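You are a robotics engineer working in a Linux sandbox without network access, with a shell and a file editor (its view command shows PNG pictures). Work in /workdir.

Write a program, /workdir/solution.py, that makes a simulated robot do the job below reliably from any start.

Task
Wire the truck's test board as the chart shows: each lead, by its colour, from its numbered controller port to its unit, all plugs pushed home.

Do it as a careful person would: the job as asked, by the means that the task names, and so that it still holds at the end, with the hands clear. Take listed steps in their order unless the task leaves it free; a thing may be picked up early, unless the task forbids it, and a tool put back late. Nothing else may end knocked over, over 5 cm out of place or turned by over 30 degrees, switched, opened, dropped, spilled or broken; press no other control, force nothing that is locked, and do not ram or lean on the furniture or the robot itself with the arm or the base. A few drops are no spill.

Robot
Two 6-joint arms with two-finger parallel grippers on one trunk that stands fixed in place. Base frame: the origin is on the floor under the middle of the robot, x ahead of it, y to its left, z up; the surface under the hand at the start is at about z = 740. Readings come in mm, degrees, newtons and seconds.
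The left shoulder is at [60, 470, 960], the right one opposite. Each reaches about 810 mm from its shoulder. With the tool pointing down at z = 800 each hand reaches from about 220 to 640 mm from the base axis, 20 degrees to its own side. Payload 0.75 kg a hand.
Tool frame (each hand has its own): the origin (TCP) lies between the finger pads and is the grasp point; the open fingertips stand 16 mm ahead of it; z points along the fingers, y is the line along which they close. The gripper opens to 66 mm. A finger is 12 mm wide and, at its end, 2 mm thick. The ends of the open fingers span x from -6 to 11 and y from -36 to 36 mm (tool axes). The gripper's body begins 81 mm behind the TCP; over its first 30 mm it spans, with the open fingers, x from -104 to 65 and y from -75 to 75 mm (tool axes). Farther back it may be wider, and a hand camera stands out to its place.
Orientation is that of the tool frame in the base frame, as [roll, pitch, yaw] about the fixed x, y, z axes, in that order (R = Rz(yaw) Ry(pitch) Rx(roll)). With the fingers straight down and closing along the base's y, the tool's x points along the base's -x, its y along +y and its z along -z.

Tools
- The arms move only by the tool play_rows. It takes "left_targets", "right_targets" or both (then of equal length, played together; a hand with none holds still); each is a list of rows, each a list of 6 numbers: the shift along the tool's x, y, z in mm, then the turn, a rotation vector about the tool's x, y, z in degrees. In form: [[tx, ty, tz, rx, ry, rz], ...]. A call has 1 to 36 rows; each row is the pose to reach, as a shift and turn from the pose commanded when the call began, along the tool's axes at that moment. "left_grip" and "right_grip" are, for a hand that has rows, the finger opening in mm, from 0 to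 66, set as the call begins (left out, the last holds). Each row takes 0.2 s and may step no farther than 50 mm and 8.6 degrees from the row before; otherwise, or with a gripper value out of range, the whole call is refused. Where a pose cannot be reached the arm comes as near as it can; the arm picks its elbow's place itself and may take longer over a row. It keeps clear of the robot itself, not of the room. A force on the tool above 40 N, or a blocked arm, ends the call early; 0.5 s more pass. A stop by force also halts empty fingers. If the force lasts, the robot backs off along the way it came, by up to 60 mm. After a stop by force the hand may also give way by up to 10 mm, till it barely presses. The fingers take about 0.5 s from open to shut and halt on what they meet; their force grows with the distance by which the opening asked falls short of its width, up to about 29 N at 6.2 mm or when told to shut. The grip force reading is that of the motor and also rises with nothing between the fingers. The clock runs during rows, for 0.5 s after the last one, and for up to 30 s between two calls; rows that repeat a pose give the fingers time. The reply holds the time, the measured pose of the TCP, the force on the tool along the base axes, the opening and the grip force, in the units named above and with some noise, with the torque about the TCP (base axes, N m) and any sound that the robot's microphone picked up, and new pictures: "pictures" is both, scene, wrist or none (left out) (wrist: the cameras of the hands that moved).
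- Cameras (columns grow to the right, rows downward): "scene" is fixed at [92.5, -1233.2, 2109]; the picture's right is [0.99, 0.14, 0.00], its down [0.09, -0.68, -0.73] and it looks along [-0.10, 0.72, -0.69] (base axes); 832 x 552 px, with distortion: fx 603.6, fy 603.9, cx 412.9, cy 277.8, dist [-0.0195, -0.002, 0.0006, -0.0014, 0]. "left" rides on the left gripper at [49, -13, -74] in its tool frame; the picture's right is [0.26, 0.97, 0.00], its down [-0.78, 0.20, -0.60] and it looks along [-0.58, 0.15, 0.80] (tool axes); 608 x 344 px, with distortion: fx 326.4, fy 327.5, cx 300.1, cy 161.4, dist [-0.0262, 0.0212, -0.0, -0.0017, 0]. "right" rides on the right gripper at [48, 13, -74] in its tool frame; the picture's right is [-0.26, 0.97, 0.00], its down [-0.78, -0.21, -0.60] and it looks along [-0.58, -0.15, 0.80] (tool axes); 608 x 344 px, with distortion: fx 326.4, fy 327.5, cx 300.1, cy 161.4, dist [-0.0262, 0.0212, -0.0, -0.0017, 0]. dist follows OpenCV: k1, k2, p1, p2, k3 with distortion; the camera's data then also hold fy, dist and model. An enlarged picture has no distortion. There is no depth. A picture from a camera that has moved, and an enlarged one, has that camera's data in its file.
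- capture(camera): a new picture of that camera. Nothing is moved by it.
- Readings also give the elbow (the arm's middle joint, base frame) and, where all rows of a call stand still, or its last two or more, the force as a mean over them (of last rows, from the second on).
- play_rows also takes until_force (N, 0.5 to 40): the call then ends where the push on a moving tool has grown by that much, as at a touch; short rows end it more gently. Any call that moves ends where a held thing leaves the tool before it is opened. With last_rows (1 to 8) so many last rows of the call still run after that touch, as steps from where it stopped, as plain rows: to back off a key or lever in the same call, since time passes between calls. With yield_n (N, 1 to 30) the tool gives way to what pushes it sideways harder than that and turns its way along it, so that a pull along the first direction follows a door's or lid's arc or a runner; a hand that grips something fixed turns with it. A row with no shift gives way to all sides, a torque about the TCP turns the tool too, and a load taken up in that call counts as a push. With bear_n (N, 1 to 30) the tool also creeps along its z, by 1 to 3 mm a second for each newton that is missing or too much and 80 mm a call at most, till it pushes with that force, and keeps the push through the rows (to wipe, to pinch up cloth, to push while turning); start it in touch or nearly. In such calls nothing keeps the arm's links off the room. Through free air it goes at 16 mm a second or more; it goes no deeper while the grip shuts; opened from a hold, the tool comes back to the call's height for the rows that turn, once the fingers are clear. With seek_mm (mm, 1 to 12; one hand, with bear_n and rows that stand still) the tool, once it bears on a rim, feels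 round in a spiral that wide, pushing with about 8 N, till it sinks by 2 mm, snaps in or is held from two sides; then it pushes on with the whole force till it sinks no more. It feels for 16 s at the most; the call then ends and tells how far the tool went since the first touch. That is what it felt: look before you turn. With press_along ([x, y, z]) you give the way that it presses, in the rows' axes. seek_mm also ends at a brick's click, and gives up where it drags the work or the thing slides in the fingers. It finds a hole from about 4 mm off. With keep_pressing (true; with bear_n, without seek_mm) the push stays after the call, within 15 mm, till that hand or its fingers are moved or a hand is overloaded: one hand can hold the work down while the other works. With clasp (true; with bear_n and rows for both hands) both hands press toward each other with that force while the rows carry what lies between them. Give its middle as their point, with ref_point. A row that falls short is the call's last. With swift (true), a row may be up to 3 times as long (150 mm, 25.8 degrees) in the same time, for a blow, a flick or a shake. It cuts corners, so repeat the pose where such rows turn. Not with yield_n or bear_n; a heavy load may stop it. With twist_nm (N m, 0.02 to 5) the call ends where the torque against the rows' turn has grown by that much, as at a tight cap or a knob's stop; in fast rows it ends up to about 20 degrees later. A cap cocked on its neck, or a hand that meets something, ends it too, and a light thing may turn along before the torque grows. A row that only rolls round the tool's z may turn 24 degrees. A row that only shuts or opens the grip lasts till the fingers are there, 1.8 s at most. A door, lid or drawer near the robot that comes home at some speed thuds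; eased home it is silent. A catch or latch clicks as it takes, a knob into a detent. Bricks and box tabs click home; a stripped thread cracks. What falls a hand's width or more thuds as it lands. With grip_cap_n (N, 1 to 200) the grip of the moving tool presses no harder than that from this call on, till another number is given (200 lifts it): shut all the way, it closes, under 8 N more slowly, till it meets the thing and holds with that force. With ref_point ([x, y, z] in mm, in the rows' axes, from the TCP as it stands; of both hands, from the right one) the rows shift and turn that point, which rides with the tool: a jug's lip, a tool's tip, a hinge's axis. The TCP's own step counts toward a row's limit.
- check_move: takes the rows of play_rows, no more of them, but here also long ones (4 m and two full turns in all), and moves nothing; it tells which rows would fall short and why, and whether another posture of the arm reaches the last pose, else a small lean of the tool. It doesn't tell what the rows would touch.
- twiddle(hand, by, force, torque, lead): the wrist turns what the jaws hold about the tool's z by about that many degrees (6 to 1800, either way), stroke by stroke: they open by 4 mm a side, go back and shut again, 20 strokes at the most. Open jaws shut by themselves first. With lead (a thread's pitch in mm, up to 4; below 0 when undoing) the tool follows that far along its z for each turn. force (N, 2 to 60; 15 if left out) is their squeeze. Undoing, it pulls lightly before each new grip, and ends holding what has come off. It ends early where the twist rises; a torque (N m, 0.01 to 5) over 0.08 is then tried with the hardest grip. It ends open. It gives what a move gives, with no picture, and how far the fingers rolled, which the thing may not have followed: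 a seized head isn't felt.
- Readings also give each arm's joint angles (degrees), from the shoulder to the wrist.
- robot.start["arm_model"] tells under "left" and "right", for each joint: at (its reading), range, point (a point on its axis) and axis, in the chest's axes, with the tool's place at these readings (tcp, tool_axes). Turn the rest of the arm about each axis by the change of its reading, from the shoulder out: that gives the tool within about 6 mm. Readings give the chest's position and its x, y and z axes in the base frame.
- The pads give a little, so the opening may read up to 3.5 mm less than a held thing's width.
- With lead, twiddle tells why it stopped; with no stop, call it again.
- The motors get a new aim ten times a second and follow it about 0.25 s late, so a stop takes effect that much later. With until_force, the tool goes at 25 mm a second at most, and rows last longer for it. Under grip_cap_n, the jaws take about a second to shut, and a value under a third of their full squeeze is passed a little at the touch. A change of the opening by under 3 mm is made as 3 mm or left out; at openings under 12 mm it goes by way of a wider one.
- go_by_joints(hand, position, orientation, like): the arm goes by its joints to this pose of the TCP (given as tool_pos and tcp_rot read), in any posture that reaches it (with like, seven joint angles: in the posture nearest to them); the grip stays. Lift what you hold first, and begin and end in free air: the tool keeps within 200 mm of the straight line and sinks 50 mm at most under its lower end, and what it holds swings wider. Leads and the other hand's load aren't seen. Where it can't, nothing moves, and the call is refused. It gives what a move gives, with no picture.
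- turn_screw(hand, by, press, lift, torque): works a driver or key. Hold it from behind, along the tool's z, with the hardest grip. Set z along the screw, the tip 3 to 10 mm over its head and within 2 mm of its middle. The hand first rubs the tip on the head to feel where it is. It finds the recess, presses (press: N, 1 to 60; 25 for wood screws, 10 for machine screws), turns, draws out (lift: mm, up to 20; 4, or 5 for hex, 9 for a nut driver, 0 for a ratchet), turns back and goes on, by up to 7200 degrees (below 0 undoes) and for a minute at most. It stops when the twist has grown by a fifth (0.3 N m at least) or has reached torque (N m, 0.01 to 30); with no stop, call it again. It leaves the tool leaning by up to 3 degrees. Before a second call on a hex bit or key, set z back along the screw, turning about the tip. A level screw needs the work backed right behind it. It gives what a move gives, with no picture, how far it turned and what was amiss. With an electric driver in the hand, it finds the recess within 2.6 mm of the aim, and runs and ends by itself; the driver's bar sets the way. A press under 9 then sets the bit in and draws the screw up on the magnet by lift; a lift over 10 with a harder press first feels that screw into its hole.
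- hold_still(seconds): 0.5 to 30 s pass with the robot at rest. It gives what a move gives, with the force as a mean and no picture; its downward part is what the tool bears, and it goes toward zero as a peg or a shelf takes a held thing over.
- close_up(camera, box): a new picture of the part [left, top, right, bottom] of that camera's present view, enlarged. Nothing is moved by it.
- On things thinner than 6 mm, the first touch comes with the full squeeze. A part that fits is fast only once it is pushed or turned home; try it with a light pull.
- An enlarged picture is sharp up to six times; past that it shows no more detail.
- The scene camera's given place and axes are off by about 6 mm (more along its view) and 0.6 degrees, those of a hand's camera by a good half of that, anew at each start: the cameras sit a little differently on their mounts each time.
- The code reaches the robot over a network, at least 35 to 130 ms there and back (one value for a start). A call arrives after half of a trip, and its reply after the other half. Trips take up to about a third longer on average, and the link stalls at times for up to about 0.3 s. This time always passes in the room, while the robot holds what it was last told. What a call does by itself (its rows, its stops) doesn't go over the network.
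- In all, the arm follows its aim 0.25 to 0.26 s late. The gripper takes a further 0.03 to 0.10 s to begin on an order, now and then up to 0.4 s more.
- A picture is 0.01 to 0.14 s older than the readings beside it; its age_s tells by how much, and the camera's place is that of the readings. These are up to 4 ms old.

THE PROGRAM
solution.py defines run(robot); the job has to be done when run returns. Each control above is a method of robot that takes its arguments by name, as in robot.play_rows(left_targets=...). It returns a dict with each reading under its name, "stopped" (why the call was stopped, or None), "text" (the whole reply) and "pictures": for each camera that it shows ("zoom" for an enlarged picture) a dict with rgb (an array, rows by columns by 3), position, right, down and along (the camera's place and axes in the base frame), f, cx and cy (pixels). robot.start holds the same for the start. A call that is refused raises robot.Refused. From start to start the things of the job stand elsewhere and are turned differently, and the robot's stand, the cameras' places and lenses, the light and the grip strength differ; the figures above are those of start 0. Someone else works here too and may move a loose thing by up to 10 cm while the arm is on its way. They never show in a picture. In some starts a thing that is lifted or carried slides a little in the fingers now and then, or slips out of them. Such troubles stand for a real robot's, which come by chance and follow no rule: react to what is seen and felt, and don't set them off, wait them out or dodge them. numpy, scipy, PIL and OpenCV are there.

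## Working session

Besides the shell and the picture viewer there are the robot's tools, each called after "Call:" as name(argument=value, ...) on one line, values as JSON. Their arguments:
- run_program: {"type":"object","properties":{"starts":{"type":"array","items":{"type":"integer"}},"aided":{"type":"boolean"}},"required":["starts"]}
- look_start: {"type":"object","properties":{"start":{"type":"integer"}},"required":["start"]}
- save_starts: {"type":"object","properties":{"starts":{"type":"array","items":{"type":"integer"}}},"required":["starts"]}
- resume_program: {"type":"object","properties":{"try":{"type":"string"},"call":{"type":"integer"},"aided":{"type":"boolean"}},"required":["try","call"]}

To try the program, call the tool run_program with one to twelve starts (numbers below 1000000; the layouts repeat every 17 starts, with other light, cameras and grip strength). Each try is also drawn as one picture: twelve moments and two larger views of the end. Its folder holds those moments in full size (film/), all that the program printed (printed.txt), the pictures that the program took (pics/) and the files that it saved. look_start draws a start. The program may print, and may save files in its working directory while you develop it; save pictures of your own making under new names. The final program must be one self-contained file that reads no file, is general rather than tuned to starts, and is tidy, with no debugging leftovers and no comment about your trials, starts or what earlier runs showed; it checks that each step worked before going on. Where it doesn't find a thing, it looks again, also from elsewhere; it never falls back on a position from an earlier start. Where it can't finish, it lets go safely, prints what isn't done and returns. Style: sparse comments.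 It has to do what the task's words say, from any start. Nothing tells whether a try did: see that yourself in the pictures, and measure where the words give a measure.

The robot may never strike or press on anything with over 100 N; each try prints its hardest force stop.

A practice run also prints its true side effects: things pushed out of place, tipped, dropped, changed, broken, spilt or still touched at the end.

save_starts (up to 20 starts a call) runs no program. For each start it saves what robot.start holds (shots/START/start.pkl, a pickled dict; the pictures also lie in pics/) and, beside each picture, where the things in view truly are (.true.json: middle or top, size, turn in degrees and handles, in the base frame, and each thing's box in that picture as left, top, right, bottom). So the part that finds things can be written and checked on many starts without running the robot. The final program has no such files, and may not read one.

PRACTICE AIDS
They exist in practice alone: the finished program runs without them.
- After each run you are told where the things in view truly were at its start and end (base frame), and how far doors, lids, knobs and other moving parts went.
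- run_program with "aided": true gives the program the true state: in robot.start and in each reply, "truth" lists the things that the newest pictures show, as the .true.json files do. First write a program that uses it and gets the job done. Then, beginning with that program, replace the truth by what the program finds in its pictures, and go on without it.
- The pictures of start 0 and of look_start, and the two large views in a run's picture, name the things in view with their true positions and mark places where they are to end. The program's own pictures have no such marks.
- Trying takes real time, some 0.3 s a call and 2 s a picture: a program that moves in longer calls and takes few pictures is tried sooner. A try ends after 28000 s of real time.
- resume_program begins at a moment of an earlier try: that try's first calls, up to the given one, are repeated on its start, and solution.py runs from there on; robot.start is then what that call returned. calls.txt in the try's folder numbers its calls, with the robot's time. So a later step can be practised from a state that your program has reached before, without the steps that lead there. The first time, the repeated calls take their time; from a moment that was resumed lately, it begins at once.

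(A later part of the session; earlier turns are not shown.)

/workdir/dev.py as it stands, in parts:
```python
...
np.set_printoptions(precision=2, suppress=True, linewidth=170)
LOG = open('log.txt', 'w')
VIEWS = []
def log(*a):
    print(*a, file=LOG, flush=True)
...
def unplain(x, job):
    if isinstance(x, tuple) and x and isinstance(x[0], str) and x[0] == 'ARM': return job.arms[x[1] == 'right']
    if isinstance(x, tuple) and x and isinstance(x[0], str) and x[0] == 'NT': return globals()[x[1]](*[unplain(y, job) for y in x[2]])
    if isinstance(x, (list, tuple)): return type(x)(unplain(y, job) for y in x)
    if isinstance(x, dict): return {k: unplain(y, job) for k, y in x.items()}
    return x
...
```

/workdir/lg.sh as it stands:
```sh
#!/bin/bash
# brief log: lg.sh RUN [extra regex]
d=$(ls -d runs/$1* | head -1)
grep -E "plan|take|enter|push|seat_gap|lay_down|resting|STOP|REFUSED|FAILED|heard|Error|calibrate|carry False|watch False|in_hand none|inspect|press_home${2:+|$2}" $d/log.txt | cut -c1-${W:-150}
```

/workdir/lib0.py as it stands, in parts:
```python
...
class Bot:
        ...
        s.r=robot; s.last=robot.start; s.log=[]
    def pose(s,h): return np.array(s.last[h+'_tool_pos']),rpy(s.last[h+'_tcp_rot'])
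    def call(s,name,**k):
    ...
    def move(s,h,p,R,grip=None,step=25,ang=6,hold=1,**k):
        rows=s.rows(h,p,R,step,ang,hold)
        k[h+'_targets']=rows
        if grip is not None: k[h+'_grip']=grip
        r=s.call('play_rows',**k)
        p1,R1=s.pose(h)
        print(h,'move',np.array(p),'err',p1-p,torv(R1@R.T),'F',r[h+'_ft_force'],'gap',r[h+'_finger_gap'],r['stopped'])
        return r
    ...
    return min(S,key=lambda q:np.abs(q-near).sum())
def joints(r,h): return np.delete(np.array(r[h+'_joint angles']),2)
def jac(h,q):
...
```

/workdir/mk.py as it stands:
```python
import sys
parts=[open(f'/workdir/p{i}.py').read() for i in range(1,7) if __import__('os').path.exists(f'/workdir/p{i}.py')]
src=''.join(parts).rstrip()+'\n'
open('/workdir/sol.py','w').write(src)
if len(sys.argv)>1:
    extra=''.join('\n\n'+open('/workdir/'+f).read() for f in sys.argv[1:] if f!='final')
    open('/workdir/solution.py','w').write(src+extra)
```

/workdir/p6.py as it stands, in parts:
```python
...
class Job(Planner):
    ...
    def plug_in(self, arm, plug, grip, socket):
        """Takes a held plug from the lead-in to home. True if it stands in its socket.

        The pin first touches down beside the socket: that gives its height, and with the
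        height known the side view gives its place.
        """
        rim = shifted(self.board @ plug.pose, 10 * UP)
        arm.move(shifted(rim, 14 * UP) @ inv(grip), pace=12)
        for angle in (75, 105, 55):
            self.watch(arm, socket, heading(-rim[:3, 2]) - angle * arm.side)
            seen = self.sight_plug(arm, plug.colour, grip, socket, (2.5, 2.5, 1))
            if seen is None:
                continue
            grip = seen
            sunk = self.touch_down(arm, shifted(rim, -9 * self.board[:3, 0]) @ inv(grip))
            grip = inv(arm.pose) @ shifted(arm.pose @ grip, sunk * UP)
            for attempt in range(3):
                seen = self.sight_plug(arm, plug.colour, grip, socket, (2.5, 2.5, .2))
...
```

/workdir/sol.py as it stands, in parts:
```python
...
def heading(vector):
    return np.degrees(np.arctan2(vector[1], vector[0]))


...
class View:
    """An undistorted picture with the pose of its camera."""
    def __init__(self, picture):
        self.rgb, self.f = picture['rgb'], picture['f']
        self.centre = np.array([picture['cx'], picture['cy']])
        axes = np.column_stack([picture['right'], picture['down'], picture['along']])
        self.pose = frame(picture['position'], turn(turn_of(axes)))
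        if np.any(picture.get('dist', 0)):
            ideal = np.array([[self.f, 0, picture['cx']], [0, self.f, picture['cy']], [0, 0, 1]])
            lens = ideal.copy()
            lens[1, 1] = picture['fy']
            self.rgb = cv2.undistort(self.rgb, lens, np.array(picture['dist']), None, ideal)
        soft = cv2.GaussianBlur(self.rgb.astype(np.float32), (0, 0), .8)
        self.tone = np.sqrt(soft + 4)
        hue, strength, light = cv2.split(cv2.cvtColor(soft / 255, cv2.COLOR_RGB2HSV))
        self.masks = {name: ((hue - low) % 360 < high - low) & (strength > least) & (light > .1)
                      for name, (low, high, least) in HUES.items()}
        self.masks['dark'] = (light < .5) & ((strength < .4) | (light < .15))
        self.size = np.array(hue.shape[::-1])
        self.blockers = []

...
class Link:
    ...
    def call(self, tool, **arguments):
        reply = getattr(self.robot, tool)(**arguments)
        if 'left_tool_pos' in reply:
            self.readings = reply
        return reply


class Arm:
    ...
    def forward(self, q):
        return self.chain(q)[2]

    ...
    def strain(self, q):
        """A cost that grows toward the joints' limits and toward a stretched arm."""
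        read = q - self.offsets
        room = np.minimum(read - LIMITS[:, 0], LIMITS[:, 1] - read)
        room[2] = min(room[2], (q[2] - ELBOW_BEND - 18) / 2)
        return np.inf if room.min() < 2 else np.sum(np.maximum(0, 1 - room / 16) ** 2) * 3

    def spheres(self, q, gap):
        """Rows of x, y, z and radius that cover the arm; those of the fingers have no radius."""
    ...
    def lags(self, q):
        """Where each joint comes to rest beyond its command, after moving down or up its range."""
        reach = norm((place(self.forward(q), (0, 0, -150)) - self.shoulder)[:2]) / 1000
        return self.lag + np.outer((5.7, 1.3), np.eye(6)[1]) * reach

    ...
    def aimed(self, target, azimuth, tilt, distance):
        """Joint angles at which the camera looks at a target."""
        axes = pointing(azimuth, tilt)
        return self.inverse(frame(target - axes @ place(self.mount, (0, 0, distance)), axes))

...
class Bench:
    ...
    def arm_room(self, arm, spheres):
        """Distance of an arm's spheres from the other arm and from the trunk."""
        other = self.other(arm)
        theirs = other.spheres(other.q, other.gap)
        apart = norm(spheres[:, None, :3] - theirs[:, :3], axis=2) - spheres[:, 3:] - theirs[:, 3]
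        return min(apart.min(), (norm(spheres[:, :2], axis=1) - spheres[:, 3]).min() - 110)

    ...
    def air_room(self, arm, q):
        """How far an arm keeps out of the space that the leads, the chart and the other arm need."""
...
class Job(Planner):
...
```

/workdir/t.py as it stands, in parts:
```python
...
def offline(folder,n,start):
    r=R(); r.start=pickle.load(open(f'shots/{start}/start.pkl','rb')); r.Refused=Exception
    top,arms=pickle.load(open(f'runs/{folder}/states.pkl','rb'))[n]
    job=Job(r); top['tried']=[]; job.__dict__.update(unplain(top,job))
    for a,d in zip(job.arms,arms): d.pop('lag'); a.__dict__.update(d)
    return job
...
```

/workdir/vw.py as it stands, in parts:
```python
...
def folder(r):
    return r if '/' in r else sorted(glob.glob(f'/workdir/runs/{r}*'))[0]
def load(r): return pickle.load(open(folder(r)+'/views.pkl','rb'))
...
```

```bash
cd /workdir && cat > off.py <<'EOF'
import pickle,types,time,io,sys
src=open('sol.py').read()+'\n'+open('dev.py').read().replace("open('log.txt', 'w')","sys.stdout")+'\n'+open('dev2.py').read()
exec(src)
class R: pass
def setq(job,arm,q,gap=None):
    r=job.link.readings=dict(job.link.readings)
    read=q-arm.offsets; p=arm.forward(read)
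    r[arm.name+'_joint angles']=np.insert(read,2,0).tolist(); r[arm.name+'_tool_pos']=p[:3,3].tolist()
    r[arm.name+'_tcp_rot']=[heading((p[2,2],p[2,1])),-np.degrees(np.arcsin(p[2,0])),heading(p[:2,0])]
    if gap is not None: r[arm.name+'_finger_gap']=gap
def offline(folder,n):
    start=int(folder.split('start')[1])%17
    r=R(); r.start=pickle.load(open(f'shots/{start}/start.pkl','rb')); r.Refused=Exception
    top,arms=pickle.load(open(f'runs/{folder}/states.pkl','rb'))[n]
    job=Job(r); job.__dict__.update(unplain(top,job))
    for a,d in zip(job.arms,arms):
        a.__dict__.update(d); setq(job,a,a.command+a.offsets+a.lags(a.command+a.offsets).mean(0))
    return job
def loadviews(folder):
    return pickle.load(open(f'runs/{folder}/views.pkl','rb'))
def mkview(d):
    p=d['pose']
    v=View(dict(rgb=cv2.imdecode(d['rgb'],1),f=d['f'],cx=d['centre'][0],cy=d['centre'][1],position=p[:3,3],right=p[:3,0],down=p[:3,1],along=p[:3,2]))
    v.blockers=d['blockers']; v.tool=d['tool']; v.n=len(VIEWS); VIEWS.append(dict(pose=v.pose)); return v
EOF
cat > t1.py <<'EOF'
exec(open('off.py').read())
job=offline('021_start0',68); L,Rr=job.arms; setq(job,L,L.q,10.8)
target=np.array([554.06,50.24,785.07])
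for az in (-92,-122,-72,92,122,72):
  for t in (0,10,20,30):
    q=Rr.aimed(target,az,t,340)
    sp=Rr.spheres(q,66)
    print(az,t,q.round(),Rr.strain(q),round(job.air_room(Rr,q)),round(job.arm_room(Rr,sp)),(sp[:,2]-sp[:,3]).min().round())
EOF
python t1.py; ls old; grep -n "watch" -A12 old/*6* | head -60
```

```text
-92 0 [ 51.  63.  13.   0. 104. 143.] inf -12 24 899.0
-92 10 [ 54.  66.  13.  -6. 109. 144.] inf -14 21 872.0
-92 20 [ 56.  69.  13. -12. 114. 145.] inf -21 18 848.0
-92 30 [ 57.  72.  13. -17. 120. 144.] inf -43 11 826.0
-122 0 [ 46.  63.  13.   0. 104. 168.] inf -1 34 897.0
-122 10 [ 47.  66.  13.  -2. 110. 168.] inf 0 36 869.0
-122 20 [ 48.  69.  13.  -4. 117. 168.] inf -25 44 844.0
-122 30 [ 48.  72.  13.  -6. 124. 168.] inf -45 29 824.0
-72 0 [ 54.  62.  13.   0. 104. 126.] inf -11 24 904.0
-72 10 [ 58.  65.  13.  -8. 108. 128.] inf -21 14 878.0
-72 20 [ 61.  68.  13. -16. 111. 129.] inf -37 -2 853.0
-72 30 [ 63.  72.  13. -23. 115. 129.] inf -39 10 830.0
92 0 [ 38.  57.  13.   0. 110. -54.] inf 53 108 922.0
92 10 [ 33.  44.  42.   9.  89. -59.] 1.1026832600773453 53 129 922.0
92 20 [ 27.  37.  64.  19.  72. -70.] 0.0 36 153 905.0
92 30 [ 22.  36.  76.  32.  61. -84.] 0.0 -3 179 866.0
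122 0 [ 34.  59.  13.   0. 108. -88.] inf 53 121 922.0
122 10 [ 28.  61.  13.  10. 106. -91.] inf 49 144 918.0
122 20 [ 23.  65.  13.  20. 104. -94.] inf 19 169 888.0
122 30 [ 19.  70.  13.  30. 103. -98.] inf -14 195 855.0
72 0 [ 43.  56.  13.   0. 111. -29.] inf 53 101 922.0
72 10 [ 40.  31.  64.   5.  76. -33.] 0.0 53 115 922.0
72 20 [ 36.  23.  87.  14.  55. -43.] 0.0 36 132 905.0
72 30 [ 31.  21. 102.  32.  38. -63.] 0.0 -3 142 866.0
ba.pkl
board_ba.py
mont.py
sights.pklgrep: old/*6*: No such file or directory
```

```bash
cd /workdir && sed -i 's/heading(-rim\[:3, 2\]) - angle \* arm.side/heading(-rim[:3, 2]) + angle * arm.side/' p6.py && grep -n "angle \* arm.side" p6.py && for s in 0 2 5 11 14; do grep -m1 survey runs/021_start$s/log.txt | sed 's/.*\[(/[(/' | cut -c1-300; grep -m1 plan runs/021_start$s/log.txt; done; python mk.py dev.py dev2.py
```

```text
345:            self.watch(arm, socket, heading(-rim[:3, 2]) + angle * arm.side)
[52 v23] survey yellow(272,-164,745 -89 s0.94) blue(402,99,745 76 s0.93) red(405,-121,745 -96 s0.87) orange(345,-151,745 -90 s0.87) orange(371,190,745 87 s0.87) yellow(267,180,745 91 s0.87) blue(331,-234,745 -112 s0.86) red(439,219,745 83 s0.83) []
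[52 v23] plan 3.7 l yellow(272,-164,745 -89 s0.94) 34 ->1; 62
[52 v23] survey red(380,-110,744 -87 s0.92) yellow(261,110,745 96 s0.90) orange(371,-168,745 -81 s0.90) red(378,234,745 90 s0.90) orange(350,174,744 94 s0.89) yellow(298,-231,745 -84 s0.88) blue(347,105,745 87 s0.88) blue(335,-240,745 -92 s0.69) []
[52 v23] plan 3.6 r yellow(298,-231,745 -84 s0.88) 28 ->1; 70
[('orange', 'yellow'), ('orange', 'yellow'), ('orange', 'yellow')]
[52 v23] plan 8.1 r blue(366,53,744 97 s0.88) 28 ->purple; 69
[('red', 'blue'), ('red', 'blue'), ('red', 'blue')]
[66 v27] plan 3.5 r yellow(302,-228,744 -90 s0.82) 28 ->1; 54
[('blue', 'red'), ('blue', 'red')]
[60 v25] plan 2.8 r yellow(305,-306,744 -83 s0.89) 28 ->1; 76
```

Call:
run_program(starts=[0,5,11], aided=true)

```text
start 0: the program ran to its end; ended at 827 s after 445 calls; force stops 0; side effects: none; picture: runs/022_start0/film.png
truly, at the start (base frame, mm): orange lead middle [363.0, 22.0, 743.0]; orange plug middle [376.0, 194.0, 746.0], turned -84.0 degrees; orange plug middle [351.0, -150.0, 746.0], turned -107.0 degrees; yellow lead middle [277.0, 9.0, 743.0]; yellow plug middle [273.0, 182.0, 746.0], turned -79.0 degrees; yellow plug middle [279.0, -163.0, 746.0], turned -108.0 degrees; red lead middle [428.0, 51.0, 743.0]; red plug middle [444.0, 224.0, 746.0], turned -70.0 degrees; red plug middle [411.0, -120.0, 746.0], turned -125.0 degrees; blue lead middle [378.0, -67.0, 743.0]; blue plug middle [408.0, 103.0, 746.0], turned -67.0 degrees; blue plug middle [338.0, -234.0, 746.0], turned -127.0 degrees; test board middle [572.0, -1.0, 768.0], turned -95.0 degrees; printed battery cover middle [430.0, 360.0, 749.0], turned -85.0 degrees
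truly, at the end (base frame, mm): orange lead middle [557.0, 106.0, 852.0]; orange plug middle [564.0, 216.0, 785.0], turned -8.0 degrees; orange plug middle [552.0, -17.0, 786.0], turned -170.0 degrees; yellow lead middle [575.0, 118.0, 868.0]; yellow plug middle [557.0, 131.0, 785.0], turned 67.0 degrees; yellow plug middle [559.0, 54.0, 787.0], turned 157.0 degrees; red lead middle [556.0, -104.0, 874.0]; red plug middle [549.0, -53.0, 786.0], turned -31.0 degrees; red plug middle [532.0, -128.0, 785.0], turned -170.0 degrees; blue lead middle [545.0, -104.0, 852.0]; blue plug middle [556.0, 18.0, 786.0], turned -19.0 degrees; blue plug middle [524.0, -213.0, 785.0], turned 99.0 degrees; spares box right front ear middle [375.0, 437.0, 741.0], turned to -0.0 degrees (shut 90.0, open 0.0); spares box inner wall middle [316.0, 550.0, 741.0], turned to -0.0 degrees (shut 90.0, open 0.0); spares box wall top middle [345.0, 550.0, 741.0], turned to -0.0 degrees (shut 90.0, open 0.0); spares box front wall middle [374.0, 550.0, 741.0], turned to -0.0 degrees (shut 90.0, open 0.0)
truly, parts that move: spares box right front ear turns from 90 (shut) to 0 (open) degrees: -0 at the start, -0 to -0 on the way, -0 at the end; spares box right side turns from 90 (shut) to 0 (open) degrees: -0 at the start, -0 to -0 on the way, -0 at the end; spares box right back ear turns from 90 (shut) to 0 (open) degrees: 0 at the start, 0 to 0 on the way, 0 at the end; spares box right lid wing turns from 90 (shut) to 0 (open) degrees: 0 at the start, 0 to 0 on the way, 0 at the end; spares box back wall turns from 90 (shut) to 0 (open) degrees: -0 at the start, -0 to -0 on the way, -0 at the end; spares box inner wall turns from 90 (shut) to 0 (open) degrees: -0 at the start, -0 to -0 on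 the way, -0 at the end; spares box front wall turns from 90 (shut) to 0 (open) degrees: -0 at the start, -0 to -0 on the way, -0 at the end; spares box left front ear turns from 90 (shut) to 0 (open) degrees: -0 at the start, -0 to -0 on the way, -0 at the end
8 seated 937s cpu 39s

start 5: the program ran to its end; ended at 909 s after 488 calls; force stops 0; side effects: none; picture: runs/022_start5/film.png
truly, at the start (base frame, mm): orange lead middle [325.0, 30.0, 743.0]; orange plug middle [336.0, 203.0, 746.0], turned -80.0 degrees; orange plug middle [311.0, -142.0, 746.0], turned -95.0 degrees; yellow lead middle [314.0, -46.0, 743.0]; yellow plug middle [311.0, 127.0, 746.0], turned -73.0 degrees; yellow plug middle [314.0, -218.0, 746.0], turned -103.0 degrees; red lead middle [397.0, 10.0, 743.0]; red plug middle [383.0, 182.0, 746.0], turned -61.0 degrees; red plug middle [409.0, -162.0, 746.0], turned -114.0 degrees; blue lead middle [387.0, -119.0, 743.0]; blue plug middle [366.0, 52.0, 746.0], turned -63.0 degrees; blue plug middle [407.0, -291.0, 746.0], turned -101.0 degrees; test board middle [558.0, -62.0, 768.0], turned -92.0 degrees; printed battery cover middle [430.0, 310.0, 749.0], turned -85.0 degrees
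truly, at the end (base frame, mm): orange lead middle [543.0, 42.0, 852.0]; orange plug middle [537.0, 154.0, 785.0], turned 71.0 degrees; orange plug middle [539.0, -80.0, 787.0], turned -165.0 degrees; yellow lead middle [538.0, -46.0, 834.0]; yellow plug middle [541.0, -7.0, 787.0], turned -28.0 degrees; yellow plug middle [477.0, -92.0, 759.0], turned -109.0 degrees; red lead middle [503.0, -108.0, 830.0]; red plug middle [525.0, -191.0, 785.0], turned 91.0 degrees; red plug middle [538.0, -115.0, 787.0], turned -166.0 degrees; blue lead middle [536.0, -172.0, 824.0]; blue plug middle [523.0, -275.0, 785.0], turned -2.0 degrees; blue plug middle [540.0, -44.0, 787.0], turned -80.0 degrees; spares box inner wall middle [316.0, 500.0, 741.0], turned to -0.0 degrees (shut 90.0, open 0.0); spares box wall top middle [345.0, 500.0, 741.0], turned to -0.0 degrees (shut 90.0, open 0.0); spares box front wall middle [374.0, 500.0, 741.0], turned to -0.0 degrees (shut 90.0, open 0.0); spares box right front ear middle [375.0, 387.0, 741.0], turned to -0.0 degrees (shut 90.0, open 0.0)
truly, parts that move: spares box right front ear turns from 90 (shut) to 0 (open) degrees: -0 at the start, -0 to -0 on the way, -0 at the end; spares box right side turns from 90 (shut) to 0 (open) degrees: -0 at the start, -0 to -0 on the way, -0 at the end; spares box right back ear turns from 90 (shut) to 0 (open) degrees: 0 at the start, 0 to 0 on the way, 0 at the end; spares box right lid wing turns from 90 (shut) to 0 (open) degrees: 0 at the start, 0 to 0 on the way, 0 at the end; spares box inner wall turns from 90 (shut) to 0 (open) degrees: -0 at the start, -0 to -0 on the way, -0 at the end; spares box wall top turns from 90 (shut) to 0 (open) degrees: -0 at the start, -0 to -0 on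 the way, -0 at the end; spares box front wall turns from 90 (shut) to 0 (open) degrees: -0 at the start, -0 to -0 on the way, -0 at the end
7 seated 1125s cpu 45s

start 11: the program ran to its end; ended at 972 s after 501 calls; force stops 0; side effects: none; picture: runs/022_start11/film.png
truly, at the start (base frame, mm): orange lead middle [341.0, -34.0, 743.0]; orange plug middle [343.0, 138.0, 746.0], turned -81.0 degrees; orange plug middle [338.0, -207.0, 746.0], turned -110.0 degrees; yellow lead middle [306.0, -55.0, 743.0]; yellow plug middle [307.0, 118.0, 746.0], turned -80.0 degrees; yellow plug middle [304.0, -228.0, 746.0], turned -110.0 degrees; red lead middle [436.0, 44.0, 743.0]; red plug middle [408.0, 209.0, 746.0], turned -81.0 degrees; red plug middle [391.0, -112.0, 749.0], turned 16.0 degrees; blue lead middle [386.0, -54.0, 743.0]; blue plug middle [384.0, 117.0, 746.0], turned -65.0 degrees; blue plug middle [412.0, -224.0, 746.0], turned -103.0 degrees; printed battery cover middle [430.0, 360.0, 749.0], turned -85.0 degrees; spares box right front ear middle [375.0, 437.0, 741.0], turned to -0.0 degrees (shut 90.0, open 0.0); test board middle [554.0, -8.0, 768.0], turned -94.0 degrees; spares box right side middle [464.0, 437.0, 741.0], turned to -0.0 degrees (shut 90.0, open 0.0)
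truly, at the end (base frame, mm): orange lead middle [540.0, 95.0, 852.0]; orange plug middle [542.0, 208.0, 785.0], turned 80.0 degrees; orange plug middle [534.0, -25.0, 786.0], turned -171.0 degrees; yellow lead middle [554.0, 113.0, 866.0]; yellow plug middle [535.0, 123.0, 785.0], turned 70.0 degrees; yellow plug middle [540.0, 46.0, 786.0], turned -161.0 degrees; red lead middle [562.0, -90.0, 855.0]; red plug middle [531.0, -61.0, 786.0], turned -29.0 degrees; red plug middle [516.0, -137.0, 785.0], turned -81.0 degrees; blue lead middle [526.0, -99.0, 851.0]; blue plug middle [536.0, 10.0, 787.0], turned 113.0 degrees; blue plug middle [509.0, -221.0, 785.0], turned -172.0 degrees; spares box right front ear middle [375.0, 437.0, 741.0], turned to -0.0 degrees (shut 90.0, open 0.0); spares box inner wall middle [316.0, 550.0, 741.0], turned to -0.0 degrees (shut 90.0, open 0.0); spares box wall top middle [345.0, 550.0, 741.0], turned to -0.0 degrees (shut 90.0, open 0.0); spares box front wall middle [374.0, 550.0, 741.0], turned to -0.0 degrees (shut 90.0, open 0.0)
truly, parts that move: spares box right front ear turns from 90 (shut) to 0 (open) degrees: -0 at the start, -0 to -0 on the way, -0 at the end; spares box right side turns from 90 (shut) to 0 (open) degrees: -0 at the start, -0 to -0 on the way, -0 at the end; spares box right back ear turns from 90 (shut) to 0 (open) degrees: 0 at the start, 0 to 0 on the way, 0 at the end; spares box inner wall turns from 90 (shut) to 0 (open) degrees: -0 at the start, -0 to -0 on the way, -0 at the end; spares box front wall turns from 90 (shut) to 0 (open) degrees: -0 at the start, -0 to -0 on the way, -0 at the end; spares box wall top turns from 90 (shut) to 0 (open) degrees: -0 at the start, -0 to -0 on the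 way, -0 at the end
8 seated 1068s cpu 44s
```

```bash
cd /workdir; for s in 0 11; do echo == $s; W=120 ./lg.sh 022_start$s "touch_down" | grep -v -E "heard|take True|calibrate"; done
```

```text
== 0
[52 v23] plan 3.7 l yellow(272,-164,745 -89 s0.94) 34 ->1; 62
[73 v28] touch_down 3.7
[83 v29] enters True [-1.3 -1.1 -4.4]
[86 v29] push True 14
[91 v30] seat_gap -0.2 0.91/216 0.94/102 0.94/103 0.94/100 0.62/66 true [559.0, 54.0, 787.0] tilt 3
[96 v31] plan -24.9 l yellow(320,177,745 165 s0.90) 28 ->green; 34
[115 v36] touch_down 1.8
[126 v37] enters False [-2.2  0.2 -1.5]
[135 v38] enters True [-0.1 -0.2 -2.7]
[138 v38] push True 14
[143 v39] seat_gap 0.4 0.94/168 0.93/99 0.94/100 0.92/99 0.51/54 true [556.0, 131.0, 785.0] tilt 4
[164 v49] plan 6.1 l red(439,218,744 84 s0.90) 28 ->4; 42
[185 v54] touch_down 2.5
[194 v55] enters True [-0.1  0.1 -2.7]
[197 v55] push True 14
[202 v56] seat_gap -0.2 0.88/234 0.93/100 0.94/101 0.94/102 0.41/45 true [549.0, -53.0, 786.0] tilt 2
[207 v57] plan -23.9 r red(384,-172,745 174 s0.70) 22 ->red; 26
[228 v62] touch_down 2.2
[239 v63] enters True [ 0.2  0.2 -4.1]
[242 v63] push True 14
[247 v64] seat_gap -1.0 0.90/224 0.69/74 0.69/73 0.67/72 0.32/33 true [532.0, -128.0, 785.0] tilt 3
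[265 v73] plan 9.1 l blue(402,98,744 76 s0.91) 22 ->2; 32
[284 v78] touch_down 1.6
[294 v81] touch_down 1.5
[303 v82] enters True [-0.3 -0.6 -2.5]
[306 v82] push True 14
[311 v83] seat_gap -0.5 0.71/169 0.84/92 0.84/93 0.84/94 0.53/60 true [556.0, 19.0, 786.0] tilt 2
[316 v84] plan -18.8 r blue(357,-190,745 -133 s0.86) 28 ->purple; 16
[337 v89] touch_down 2.9
[346 v90] enters True [-0.2  0.6 -3.5]
[349 v90] push True 14
[354 v91] seat_gap -0.1 0.88/150 0.83/90 0.84/92 0.83/91 0.52/56 true [523.0, -213.0, 785.0] tilt 4
[359 v92] plan 8.9 r orange(345,-151,745 -90 s0.67) 28 ->3; 14
[380 v98] touch_down 2.3
[389 v99] enters True [-0.7  0.9 -3.7]
[392 v99] push True 14
[397 v100] seat_gap -0.3 0.73/210 0.95/103 0.96/105 0.96/103 0.55/60 true [552.0, -18.0, 786.0] tilt 1
[402 v101] plan -24.2 l orange(379,189,745 141 s0.56) 28 ->blue; 3
[423 v106] touch_down 2.3
[432 v107] enters True [-0.5 -0.1 -4. ]
[435 v107] push True 14
[440 v108] seat_gap -0.4 0.86/81 0.73/79 0.57/63 0.54/59 0.42/45 true [564.0, 216.0, 785.0] tilt 3
== 11
[66 v27] plan 3.5 r yellow(302,-229,744 -90 s0.80) 28 ->1; 56
[85 v32] touch_down 3.3
[96 v33] enters True [-1.5  0.3 -3.8]
[99 v33] push True 14
[104 v34] seat_gap -0.1 0.82/220 0.92/98 0.93/100 0.94/99 0.53/57 true [540.0, 46.0, 787.0] tilt 2
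[109 v35] plan -24.9 l yellow(286,141,744 156 s0.87) 28 ->green; 22
[130 v40] touch_down 2.2
[141 v41] enters True [-0.4 -0.4 -2.7]
[145 v41] push True 14
[150 v42] seat_gap -0.7 0.88/153 0.85/94 0.84/92 0.85/90 0.46/50 true [535.0, 124.0, 785.0] tilt 4
[185 v56] plan 5.6 l red(407,208,744 108 s0.91) 28 ->4; 40
[206 v61] touch_down 3.6
[218 v62] enters False [ 1.7 -0.9 -0.1]
[227 v63] enters False [ 0.5 -0.8 -0.7]
[236 v64] enters True [-1.2 -0.1 -3.4]
[240 v64] push True 14
[245 v65] seat_gap -0.1 0.86/226 0.89/97 0.87/92 0.92/98 0.78/85 true [532.0, -61.0, 786.0] tilt 1
[250 v66] plan -23.0 r red(385,-125,744 -140 s0.64) 22 ->red; 31
[271 v71] touch_down 3.2
[280 v72] enters True [-0.5 -0.1 -3.7]
[283 v72] push True 14
[288 v73] seat_gap -1.2 0.91/223 0.67/72 0.65/70 0.68/73 0.42/45 true [515.0, -136.0, 785.0] tilt 4
[320 v86] plan 8.1 r orange(336,-209,744 -90 s0.75) 28 ->3; 30
[341 v91] touch_down 3.8
[350 v92] enters True [-1.4  1.2 -4. ]
[353 v92] push True 14
[358 v93] seat_gap -0.3 0.78/224 0.92/98 0.90/96 0.89/96 0.58/62 true [534.0, -25.0, 786.0] tilt 2
[363 v94] plan -24.8 l orange(326,140,744 137 s0.70) 28 ->blue; 12
[384 v99] touch_down 1.9
[394 v100] enters True [-0.6  0.2 -4. ]
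[397 v100] push True 14
[402 v101] seat_gap 0.0 0.65/60 0.87/96 0.87/94 0.86/91 0.31/33 true [542.0, 208.0, 785.0] tilt 3
[407 v102] plan 9.8 r blue(407,-216,744 -76 s0.71) 28 ->purple; 16
[428 v107] touch_down 3.0
[437 v108] enters True [-0.7 -0.5 -3.1]
[440 v108] push True 14
[445 v109] seat_gap 0.6 0.78/131 0.82/91 0.81/90 0.79/86 0.47/50 true [508.0, -221.0, 785.0] tilt 4
[450 v110] plan -23.4 r blue(393,35,744 118 s0.79) 28 ->2; 4
[469 v115] touch_down 3.8
[478 v116] enters False [ 0.8  0.6 -0.5]
[488 v117] enters True [-3.3  0.2 -4.5]
[491 v117] push True 14
[496 v118] seat_gap 0.2 0.73/201 0.93/100 0.94/101 0.94/102 0.57/61 true [536.0, 10.0, 787.0] tilt 3
```

View /workdir/runs/022_start0/film.png

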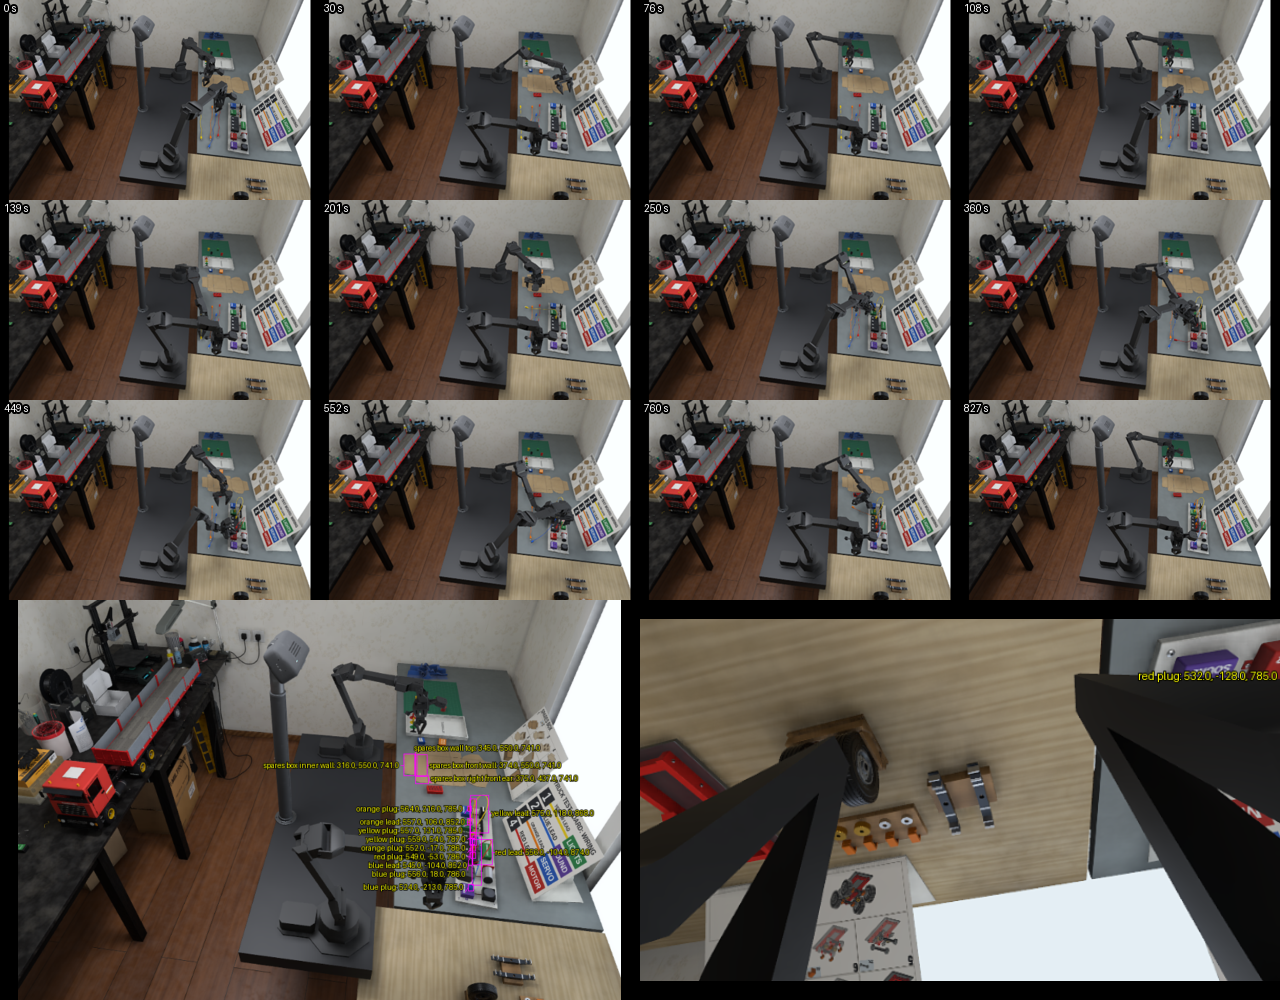

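```bash
cd /workdir && W=130 ./lg.sh 022_start5 "touch_down|plug_in|survey" | grep -v -E "heard|take True|calibrate"
```

```text
[52 v23] survey red(384,183,744 95 s0.94) red(411,-159,744 -85 s0.92) yellow(311,127,744 91 s0.91) blue(366,53,744 97 s0.89) blue(
[52 v23] plan 8.1 r blue(366,53,744 97 s0.89) 28 ->purple; 69
[71 v28] touch_down 2.4
[80 v29] enters True [-0.6  0.1 -2.7]
[83 v29] push True 14
[83 v29] plug_in True
[88 v30] seat_gap 0.4 0.88/146 0.81/85 0.82/84 0.82/84 0.45/46 true [522.0, -276.0, 785.0] tilt 4
[96 v32] survey red(411,-159,744 -85 s0.85) yellow(311,127,744 91 s0.82) red(382,181,744 93 s0.75) orange(313,-140,744 -96 s0.71) 
[96 v32] plan -21.2 r blue(419,-379,744 -128 s0.58) 17 ->2; 55
[115 v37] touch_down 2.4
[124 v38] enters True [-0.5 -0.1 -4.4]
[127 v38] push True 14
[127 v38] plug_in True
[132 v39] seat_gap -0.2 0.94/259 0.91/97 0.91/98 0.91/98 0.40/43 true [540.0, -44.0, 787.0] tilt 3
[150 v48] survey red(384,183,744 95 s0.94) red(411,-159,744 -85 s0.92) yellow(312,126,744 91 s0.90) orange(314,-143,744 -96 s0.80)
[150 v48] plan 11.7 r orange(314,-143,744 -96 s0.80) 28 ->3; 49
[171 v53] touch_down 3.0
[181 v54] enters False [ 1.1  0.7 -0.3]
[190 v55] enters False [ 0.2 -0.1 -1.1]
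[200 v56] enters False [ 0.5  0.3 -0.8]
[208 v58] touch_down 1.6
[217 v59] enters True [-0.8  0.1 -3.3]
[220 v59] push True 14
[220 v59] plug_in True
[225 v60] seat_gap -0.5 0.83/229 0.86/96 0.86/96 0.86/95 0.50/54 true [539.0, -79.0, 787.0] tilt 3
[230 v61] survey yellow(378,79,744 156 s0.85) red(411,-159,744 -84 s0.82) red(382,182,744 92 s0.77) orange(365,142,744 134 s0.75) 
[230 v61] plan -24.7 l orange(365,142,744 134 s0.75) 28 ->blue; 20
[251 v66] touch_down 1.4
[260 v67] enters True [-0.9  0.1 -4. ]
[263 v67] push True 14
[263 v67] plug_in True
[268 v68] seat_gap -0.2 0.96/95 0.78/85 0.73/79 0.69/75 0.27/29 true [536.0, 154.0, 785.0] tilt 4
[286 v77] survey red(384,183,744 96 s0.94) yellow(377,79,744 158 s0.93) red(411,-159,744 -85 s0.92) yellow(486,-95,744 155 s0.69) 
[286 v77] plan 22.1 l yellow(377,79,744 158 s0.93) 17 ->1; 16
[307 v82] touch_down 0.7
[317 v83] enters True [-1.4 -0.4 -3.1]
[321 v83] push True 14
[321 v83] plug_in True
[326 v84] seat_gap -0.3 0.80/184 0.91/96 0.92/98 0.91/97 0.90/95 true [541.0, -7.0, 787.0] tilt 3
[331 v85] survey red(384,183,744 95 s0.85) red(413,-160,744 -84 s0.80) yellow(488,-101,744 162 s0.77) []
[331 v85] plan 14.6 r red(413,-160,744 -84 s0.80) 28 ->4; 12
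[352 v90] touch_down 2.0
[361 v91] enters True [-0.8  0.1 -3.9]
[364 v91] push True 14
[364 v91] plug_in True
[369 v92] seat_gap -0.2 0.83/233 0.88/96 0.88/99 0.87/96 0.36/39 true [537.0, -116.0, 787.0] tilt 3
[387 v101] survey red(397,129,743 126 s0.89) yellow(487,-100,744 163 s0.78) []
[387 v101] plan -15.7 l red(397,129,743 126 s0.89) -14 ->(array([287., -20.]), 160); 11
[391 v102] take False
[406 v111] survey red(397,129,743 126 s0.90) yellow(487,-101,744 159 s0.75) []
[406 v111] plan -11.7 l red(397,129,743 126 s0.90) 0 ->(array([307.,  23.]), 150); 11
[423 v114] lay_down
[438 v123] survey red(306,22,743 163 s0.91) yellow(487,-101,744 161 s0.78) []
[438 v123] plan -22.8 r red(306,22,743 163 s0.91) 22 ->red; 4
[457 v128] touch_down 2.0
[466 v129] enters True [ 0.1  0.3 -3.8]
[469 v129] push True 14
[469 v129] plug_in True
[474 v130] seat_gap -0.5 0.68/171 0.59/65 0.59/64 0.63/69 0.28/30 true [525.0, -191.0, 785.0] tilt 3
[486 v133] survey yellow(487,-100,744 160 s0.80) []
[486 v133] plan 0
```

```bash
cd /workdir && cat vw.py && python vw.py 022_start5 3 1500 40 41 42 61 69 77 85 131 132
```

```text
from sol import *
import pickle, sys, glob
np.set_printoptions(precision=2, suppress=True, linewidth=170)
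def folder(r):
    return r if '/' in r else sorted(glob.glob(f'/workdir/runs/{r}*'))[0]
def load(r): return pickle.load(open(folder(r)+'/views.pkl','rb'))
def mkview(d):
    rgb=cv2.imdecode(d['rgb'],1)
    v=View(dict(rgb=rgb,f=d['f'],cx=d['centre'][0],cy=d['centre'][1],position=d['pose'][:3,3],right=d['pose'][:3,0],down=d['pose'][:3,1],along=d['pose'][:3,2]))
    v.blockers=d['blockers']; v.tool=d['tool']; return v
def draw(v,im,solids,pose,step,col=(0,255,255)):
    P,N,C=v.outline(solids,pose,step)
    for u in v.pixel(place(pose,P)): cv2.circle(im,(int(u[0]*4),int(u[1]*4)),4,col,-1,cv2.LINE_AA,2)
def sheet(ims,cols,w,out='v/a.png'):
    ims=[cv2.resize(im,(w,int(w*344/608)),interpolation=cv2.INTER_AREA) for im in ims]
    while len(ims)%cols: ims.append(ims[0]*0)
    cv2.imwrite('/workdir/'+out,np.vstack([np.hstack(ims[i:i+cols]) for i in range(0,len(ims),cols)]))
def label(im,t):
    im=np.ascontiguousarray(im[::-1,::-1]); cv2.putText(im,t,(4,24),0,.8,(0,255,255),2); return im
if __name__=='__main__':
    V=load(sys.argv[1]); cols,w=int(sys.argv[2]),int(sys.argv[3]); ks=[]
    for a in sys.argv[4:]:
        ks+=list(range(int(a.split('-')[0]),int(a.split('-')[-1])+1))
    ims=[]
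    for k in ks:
        if k>=len(V): break
        d=V[k]; v=mkview(d); im=np.ascontiguousarray(v.rgb[...,::-1])
        D=d.get('draw',[]); B=[x for x in D if len(x[0])>3]; P=[x for x in D if len(x[0])<=3]
        if d['f']>400 and P: P=[P[-1]] if len(P)!=3 else [max(P,key=lambda x:x[4])]
        for solids,pose,step,*_ in sorted(B,key=lambda x:-x[4])[:1]+P: draw(v,im,[Solid(*s) for s in solids],pose,step,(0,255,255) if len(solids)>3 else (0,255,0))
        ims.append(label(im,f"{k} {d['arm'][0]}"))
    sheet(ims,cols,w)
```

View /workdir/v/a.png

```text
read_image /workdir/v/a.png failed: ret.returncode=1, ret.stderr=b'convert: the picture is 4500x2544 pixels; each side may be at most 4096\n'
```

```bash
cd /workdir && python vw.py 022_start5 3 500 13 40 41 61 69 77 85 131 132
```

```text
(no output)
```

View /workdir/v/a.png

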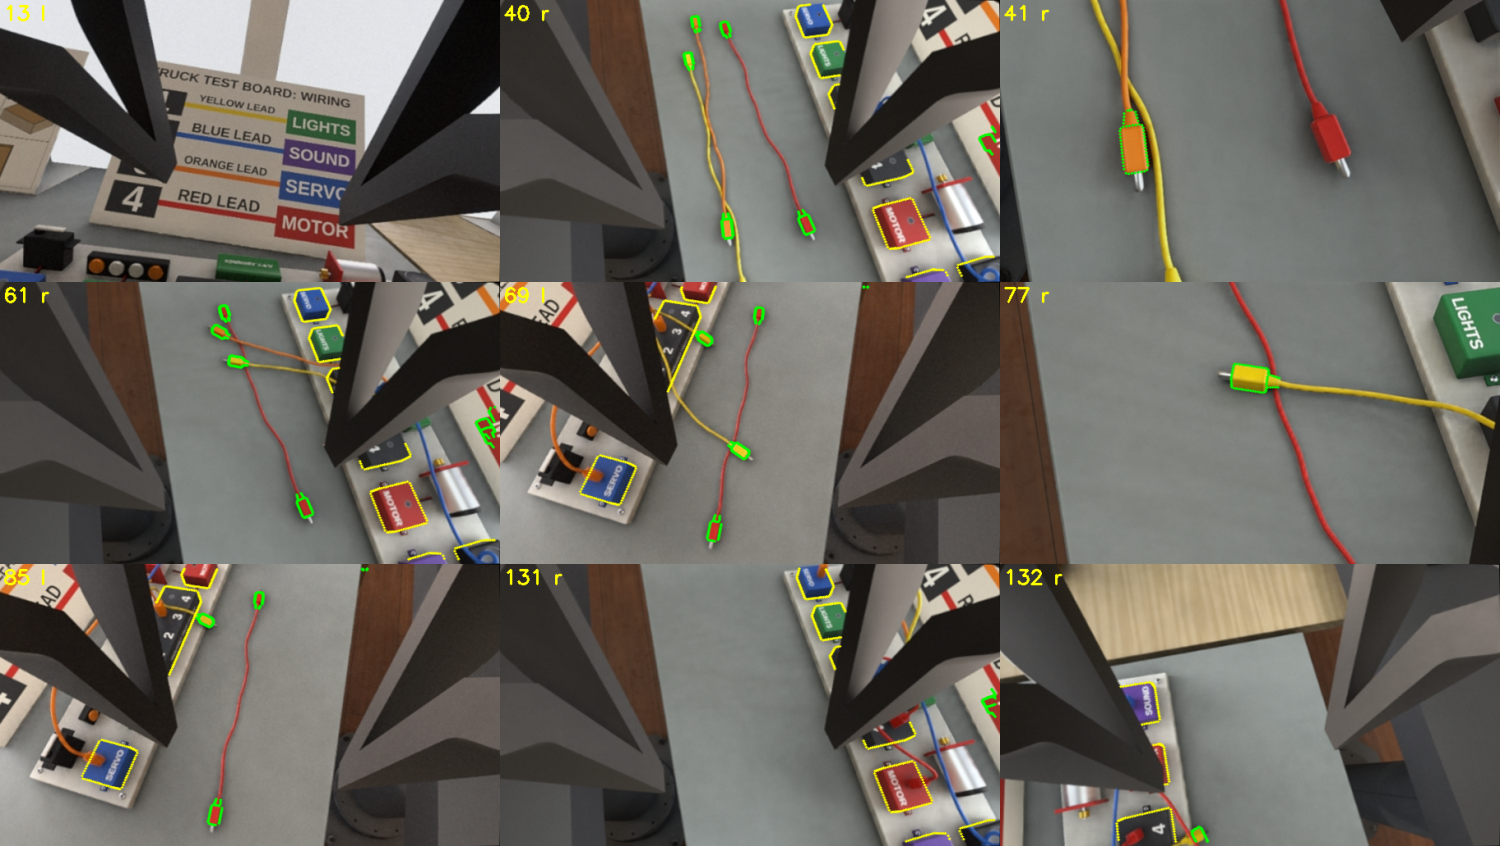

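```bash
cd /workdir && python vw.py 022_start5 3 500 49-57; sed -n '/^\[150/,/^\[171/p' runs/022_start5/log.txt | grep -v find_ | cut -c1-170 | tail -18
```

```text
[155 v49] close_look orange(315,-140,742 -96 s0.80) 0.91/63 0.95/93 true [311.0, -142.0, 746.0] tilt 90
[156 v49] move True r [ 316. -129.  779.] err [0.3 1.5 1.1]
[157 v50] close_look orange(314,-141,742 -96 s0.80) 0.86/60 0.90/96 true [311.0, -142.0, 746.0] tilt 90
[158 v50] move True r [ 315. -130.  763.] err [ 0.5  0.3 -0.4]
[159 v50] move True r [ 315. -130.  754.] err [ 1.3  0.  -0. ]
[160 v50] grip 0 11.2 32.8
[161 v50] move True r [ 317. -130.  769.] err [ 0.2  0.5 -1.1]
[162 v51] in_hand [ 4.72 -0.07 15.84] slant 26.7 gap 11.2 0.91/75 0.35/29 0.94/78
[162 v51] take True
[163 v51] move True r [ 317. -129.  833.] err [0.8 0.2 0.4]
[164 v51] carry True [  56.   38.  104. -109.   42.  141.] 11.2
[165 v52] in_hand [ 4.17 -0.51 16.32] slant 26.1 gap 11.2 0.96/80 0.35/24 0.97/85
[166 v52] move True r [529. -78. 820.] err [-0.6 -0.5 -2.5]
[167 v52] watch True [ 46.  25.  70.   3.  76. -19.]
[168 v53] sight_plug d [-4.8 -0.3 -0.5] -6.3 tip [-7.1 -1.2 11.3] 0.53/96 0.68/40 true [535.0, -78.0, 810.0] tilt 2
[169 v53] move True r [524. -78. 811.] err [0.1 0.8 0.7]
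[170 v53] press 4 err [-2.09 -1.93 -6.61] F [2.46, 0.94, 4.23] 11.2
[171 v53] press 4 err [-2.11 -1.21  1.93] F [-6.06, -5.96, 13.5] 11.2
```

View /workdir/v/a.png

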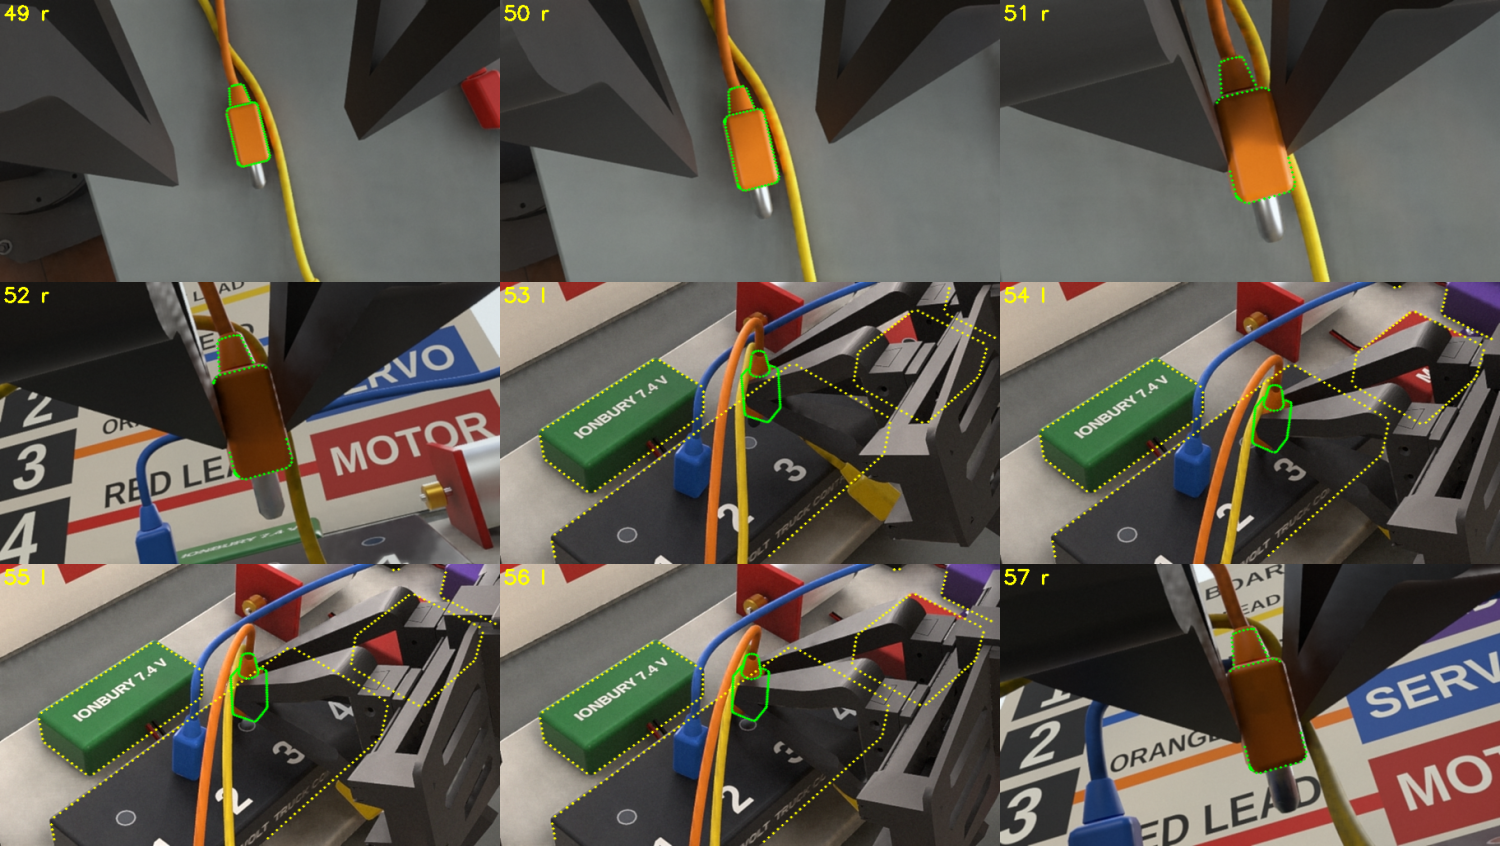

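```bash
cd /workdir && grep -h "heard" runs/02[12]*/log.txt | sed 's/.*heard/heard/' | sort | uniq -c; grep -E "in_hand none|take False|close_look None|carry False" runs/02[12]*/log.txt | cut -c1-150; python - <<'EOF'
import re,glob,numpy as np
for f in sorted(glob.glob('runs/02[12]*/log.txt')):
    L=open(f).read().split('\n'); out=[]; prev=None
    for l in L:
        m=re.search(r'in_hand \[(.*?)\] slant (\S+) gap (\S+)',l)
        if 'plan' in l: prev=None
        if m:
            v=np.array(m[1].split(),float)
            if prev is not None: out.append(f'{v[0]-prev[0]:.0f},{v[2]-prev[1]:.0f},{float(m[2])-prev[2]:.0f}')
            prev=(v[0],v[2],float(m[2]))
    print(f[5:16],' '.join(out))
EOF
```

```text
     23 heard: snap
runs/021_start0/log.txt:[468 v192] take False
runs/021_start11/log.txt:[698 v276] take False
runs/021_start2/log.txt:[228 v93] take False
runs/021_start2/log.txt:[290 v120] take False
runs/021_start5/log.txt:[378 v154] take False
runs/021_start5/log.txt:[478 v194] take False
runs/022_start5/log.txt:[390 v102] close_look None 0.84/47 true [397.0, 127.0, 746.0] tilt 90
runs/022_start5/log.txt:[391 v102] take False
021_start0/ 2,-1,-0 2,-1,1 1,1,-0 2,-0,1 -0,1,1 -0,2,3 2,-0,0 2,-2,-0 2,-1,-0 1,-1,2 2,-0,1 0,1,-0 0,1,0
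021_start11 0,-0,-8 1,1,4 -1,1,3 2,-0,-1 1,1,4 -1,0,0 -1,1,-1 1,1,3 -1,2,5 0,1,-0 2,2,-4 -0,0,3 1,1,-2
021_start14 1,-0,0 -1,1,6 2,0,-2 0,-0,-0 2,0,-3 1,0,1 1,-0,3 2,-0,1 0,0,-1 -2,3,-1 1,-0,1 -2,6,4 2,1,1 2,-1,0
021_start2/ 0,0,1 4,2,-5 0,-0,-2 1,0,3 -0,-0,2 -1,1,6 0,-0,1 -3,2,0 -0,0,-2 2,1,-2 2,0,4 -1,1,4
021_start5/ -1,-0,1 -0,0,-0 -1,1,0 -1,1,3 -0,0,-3 -1,2,-2 -1,1,-4 -1,1,1 -1,1,4 -1,2,-2 1,1,4 -1,1,-2
022_start0/ 3,-1,-1 2,-1,-0 2,-0,2 -0,1,0 2,-2,1 0,-0,-2 0,1,1 0,1,2 2,-0,-2
022_start11 -0,0,-3 1,1,3 1,2,-1 -1,1,0 -1,1,-0 2,2,-2 -1,1,1 0,1,2
022_start5/ 1,1,-6 -1,1,1 -1,0,-1 -0,-0,-1 1,1,2 0,2,3 -0,0,1 -1,1,0
```

```bash
cd /workdir && python vw.py 022_start5 3 500 102 112 113 && cp v/a.png v/b.png && ls runs/022_start5/film runs/022_start5/pics | head -24 | tr '\n' ' '
```

```text
runs/022_start5/film: 00_0s.png 01_43s.png 02_73s.png 03_115s.png 04_146s.png 05_212s.png 06_272s.png 07_381s.png 08_482s.png 09_664s.png 10_786s.png 11_909s.png  runs/022_start5/pics: 000_left.json 000_left.png 000_right.json 000_right.png 000_scene.json 000_scene.png 005_left.json 005_left.png 007_left.json 
```

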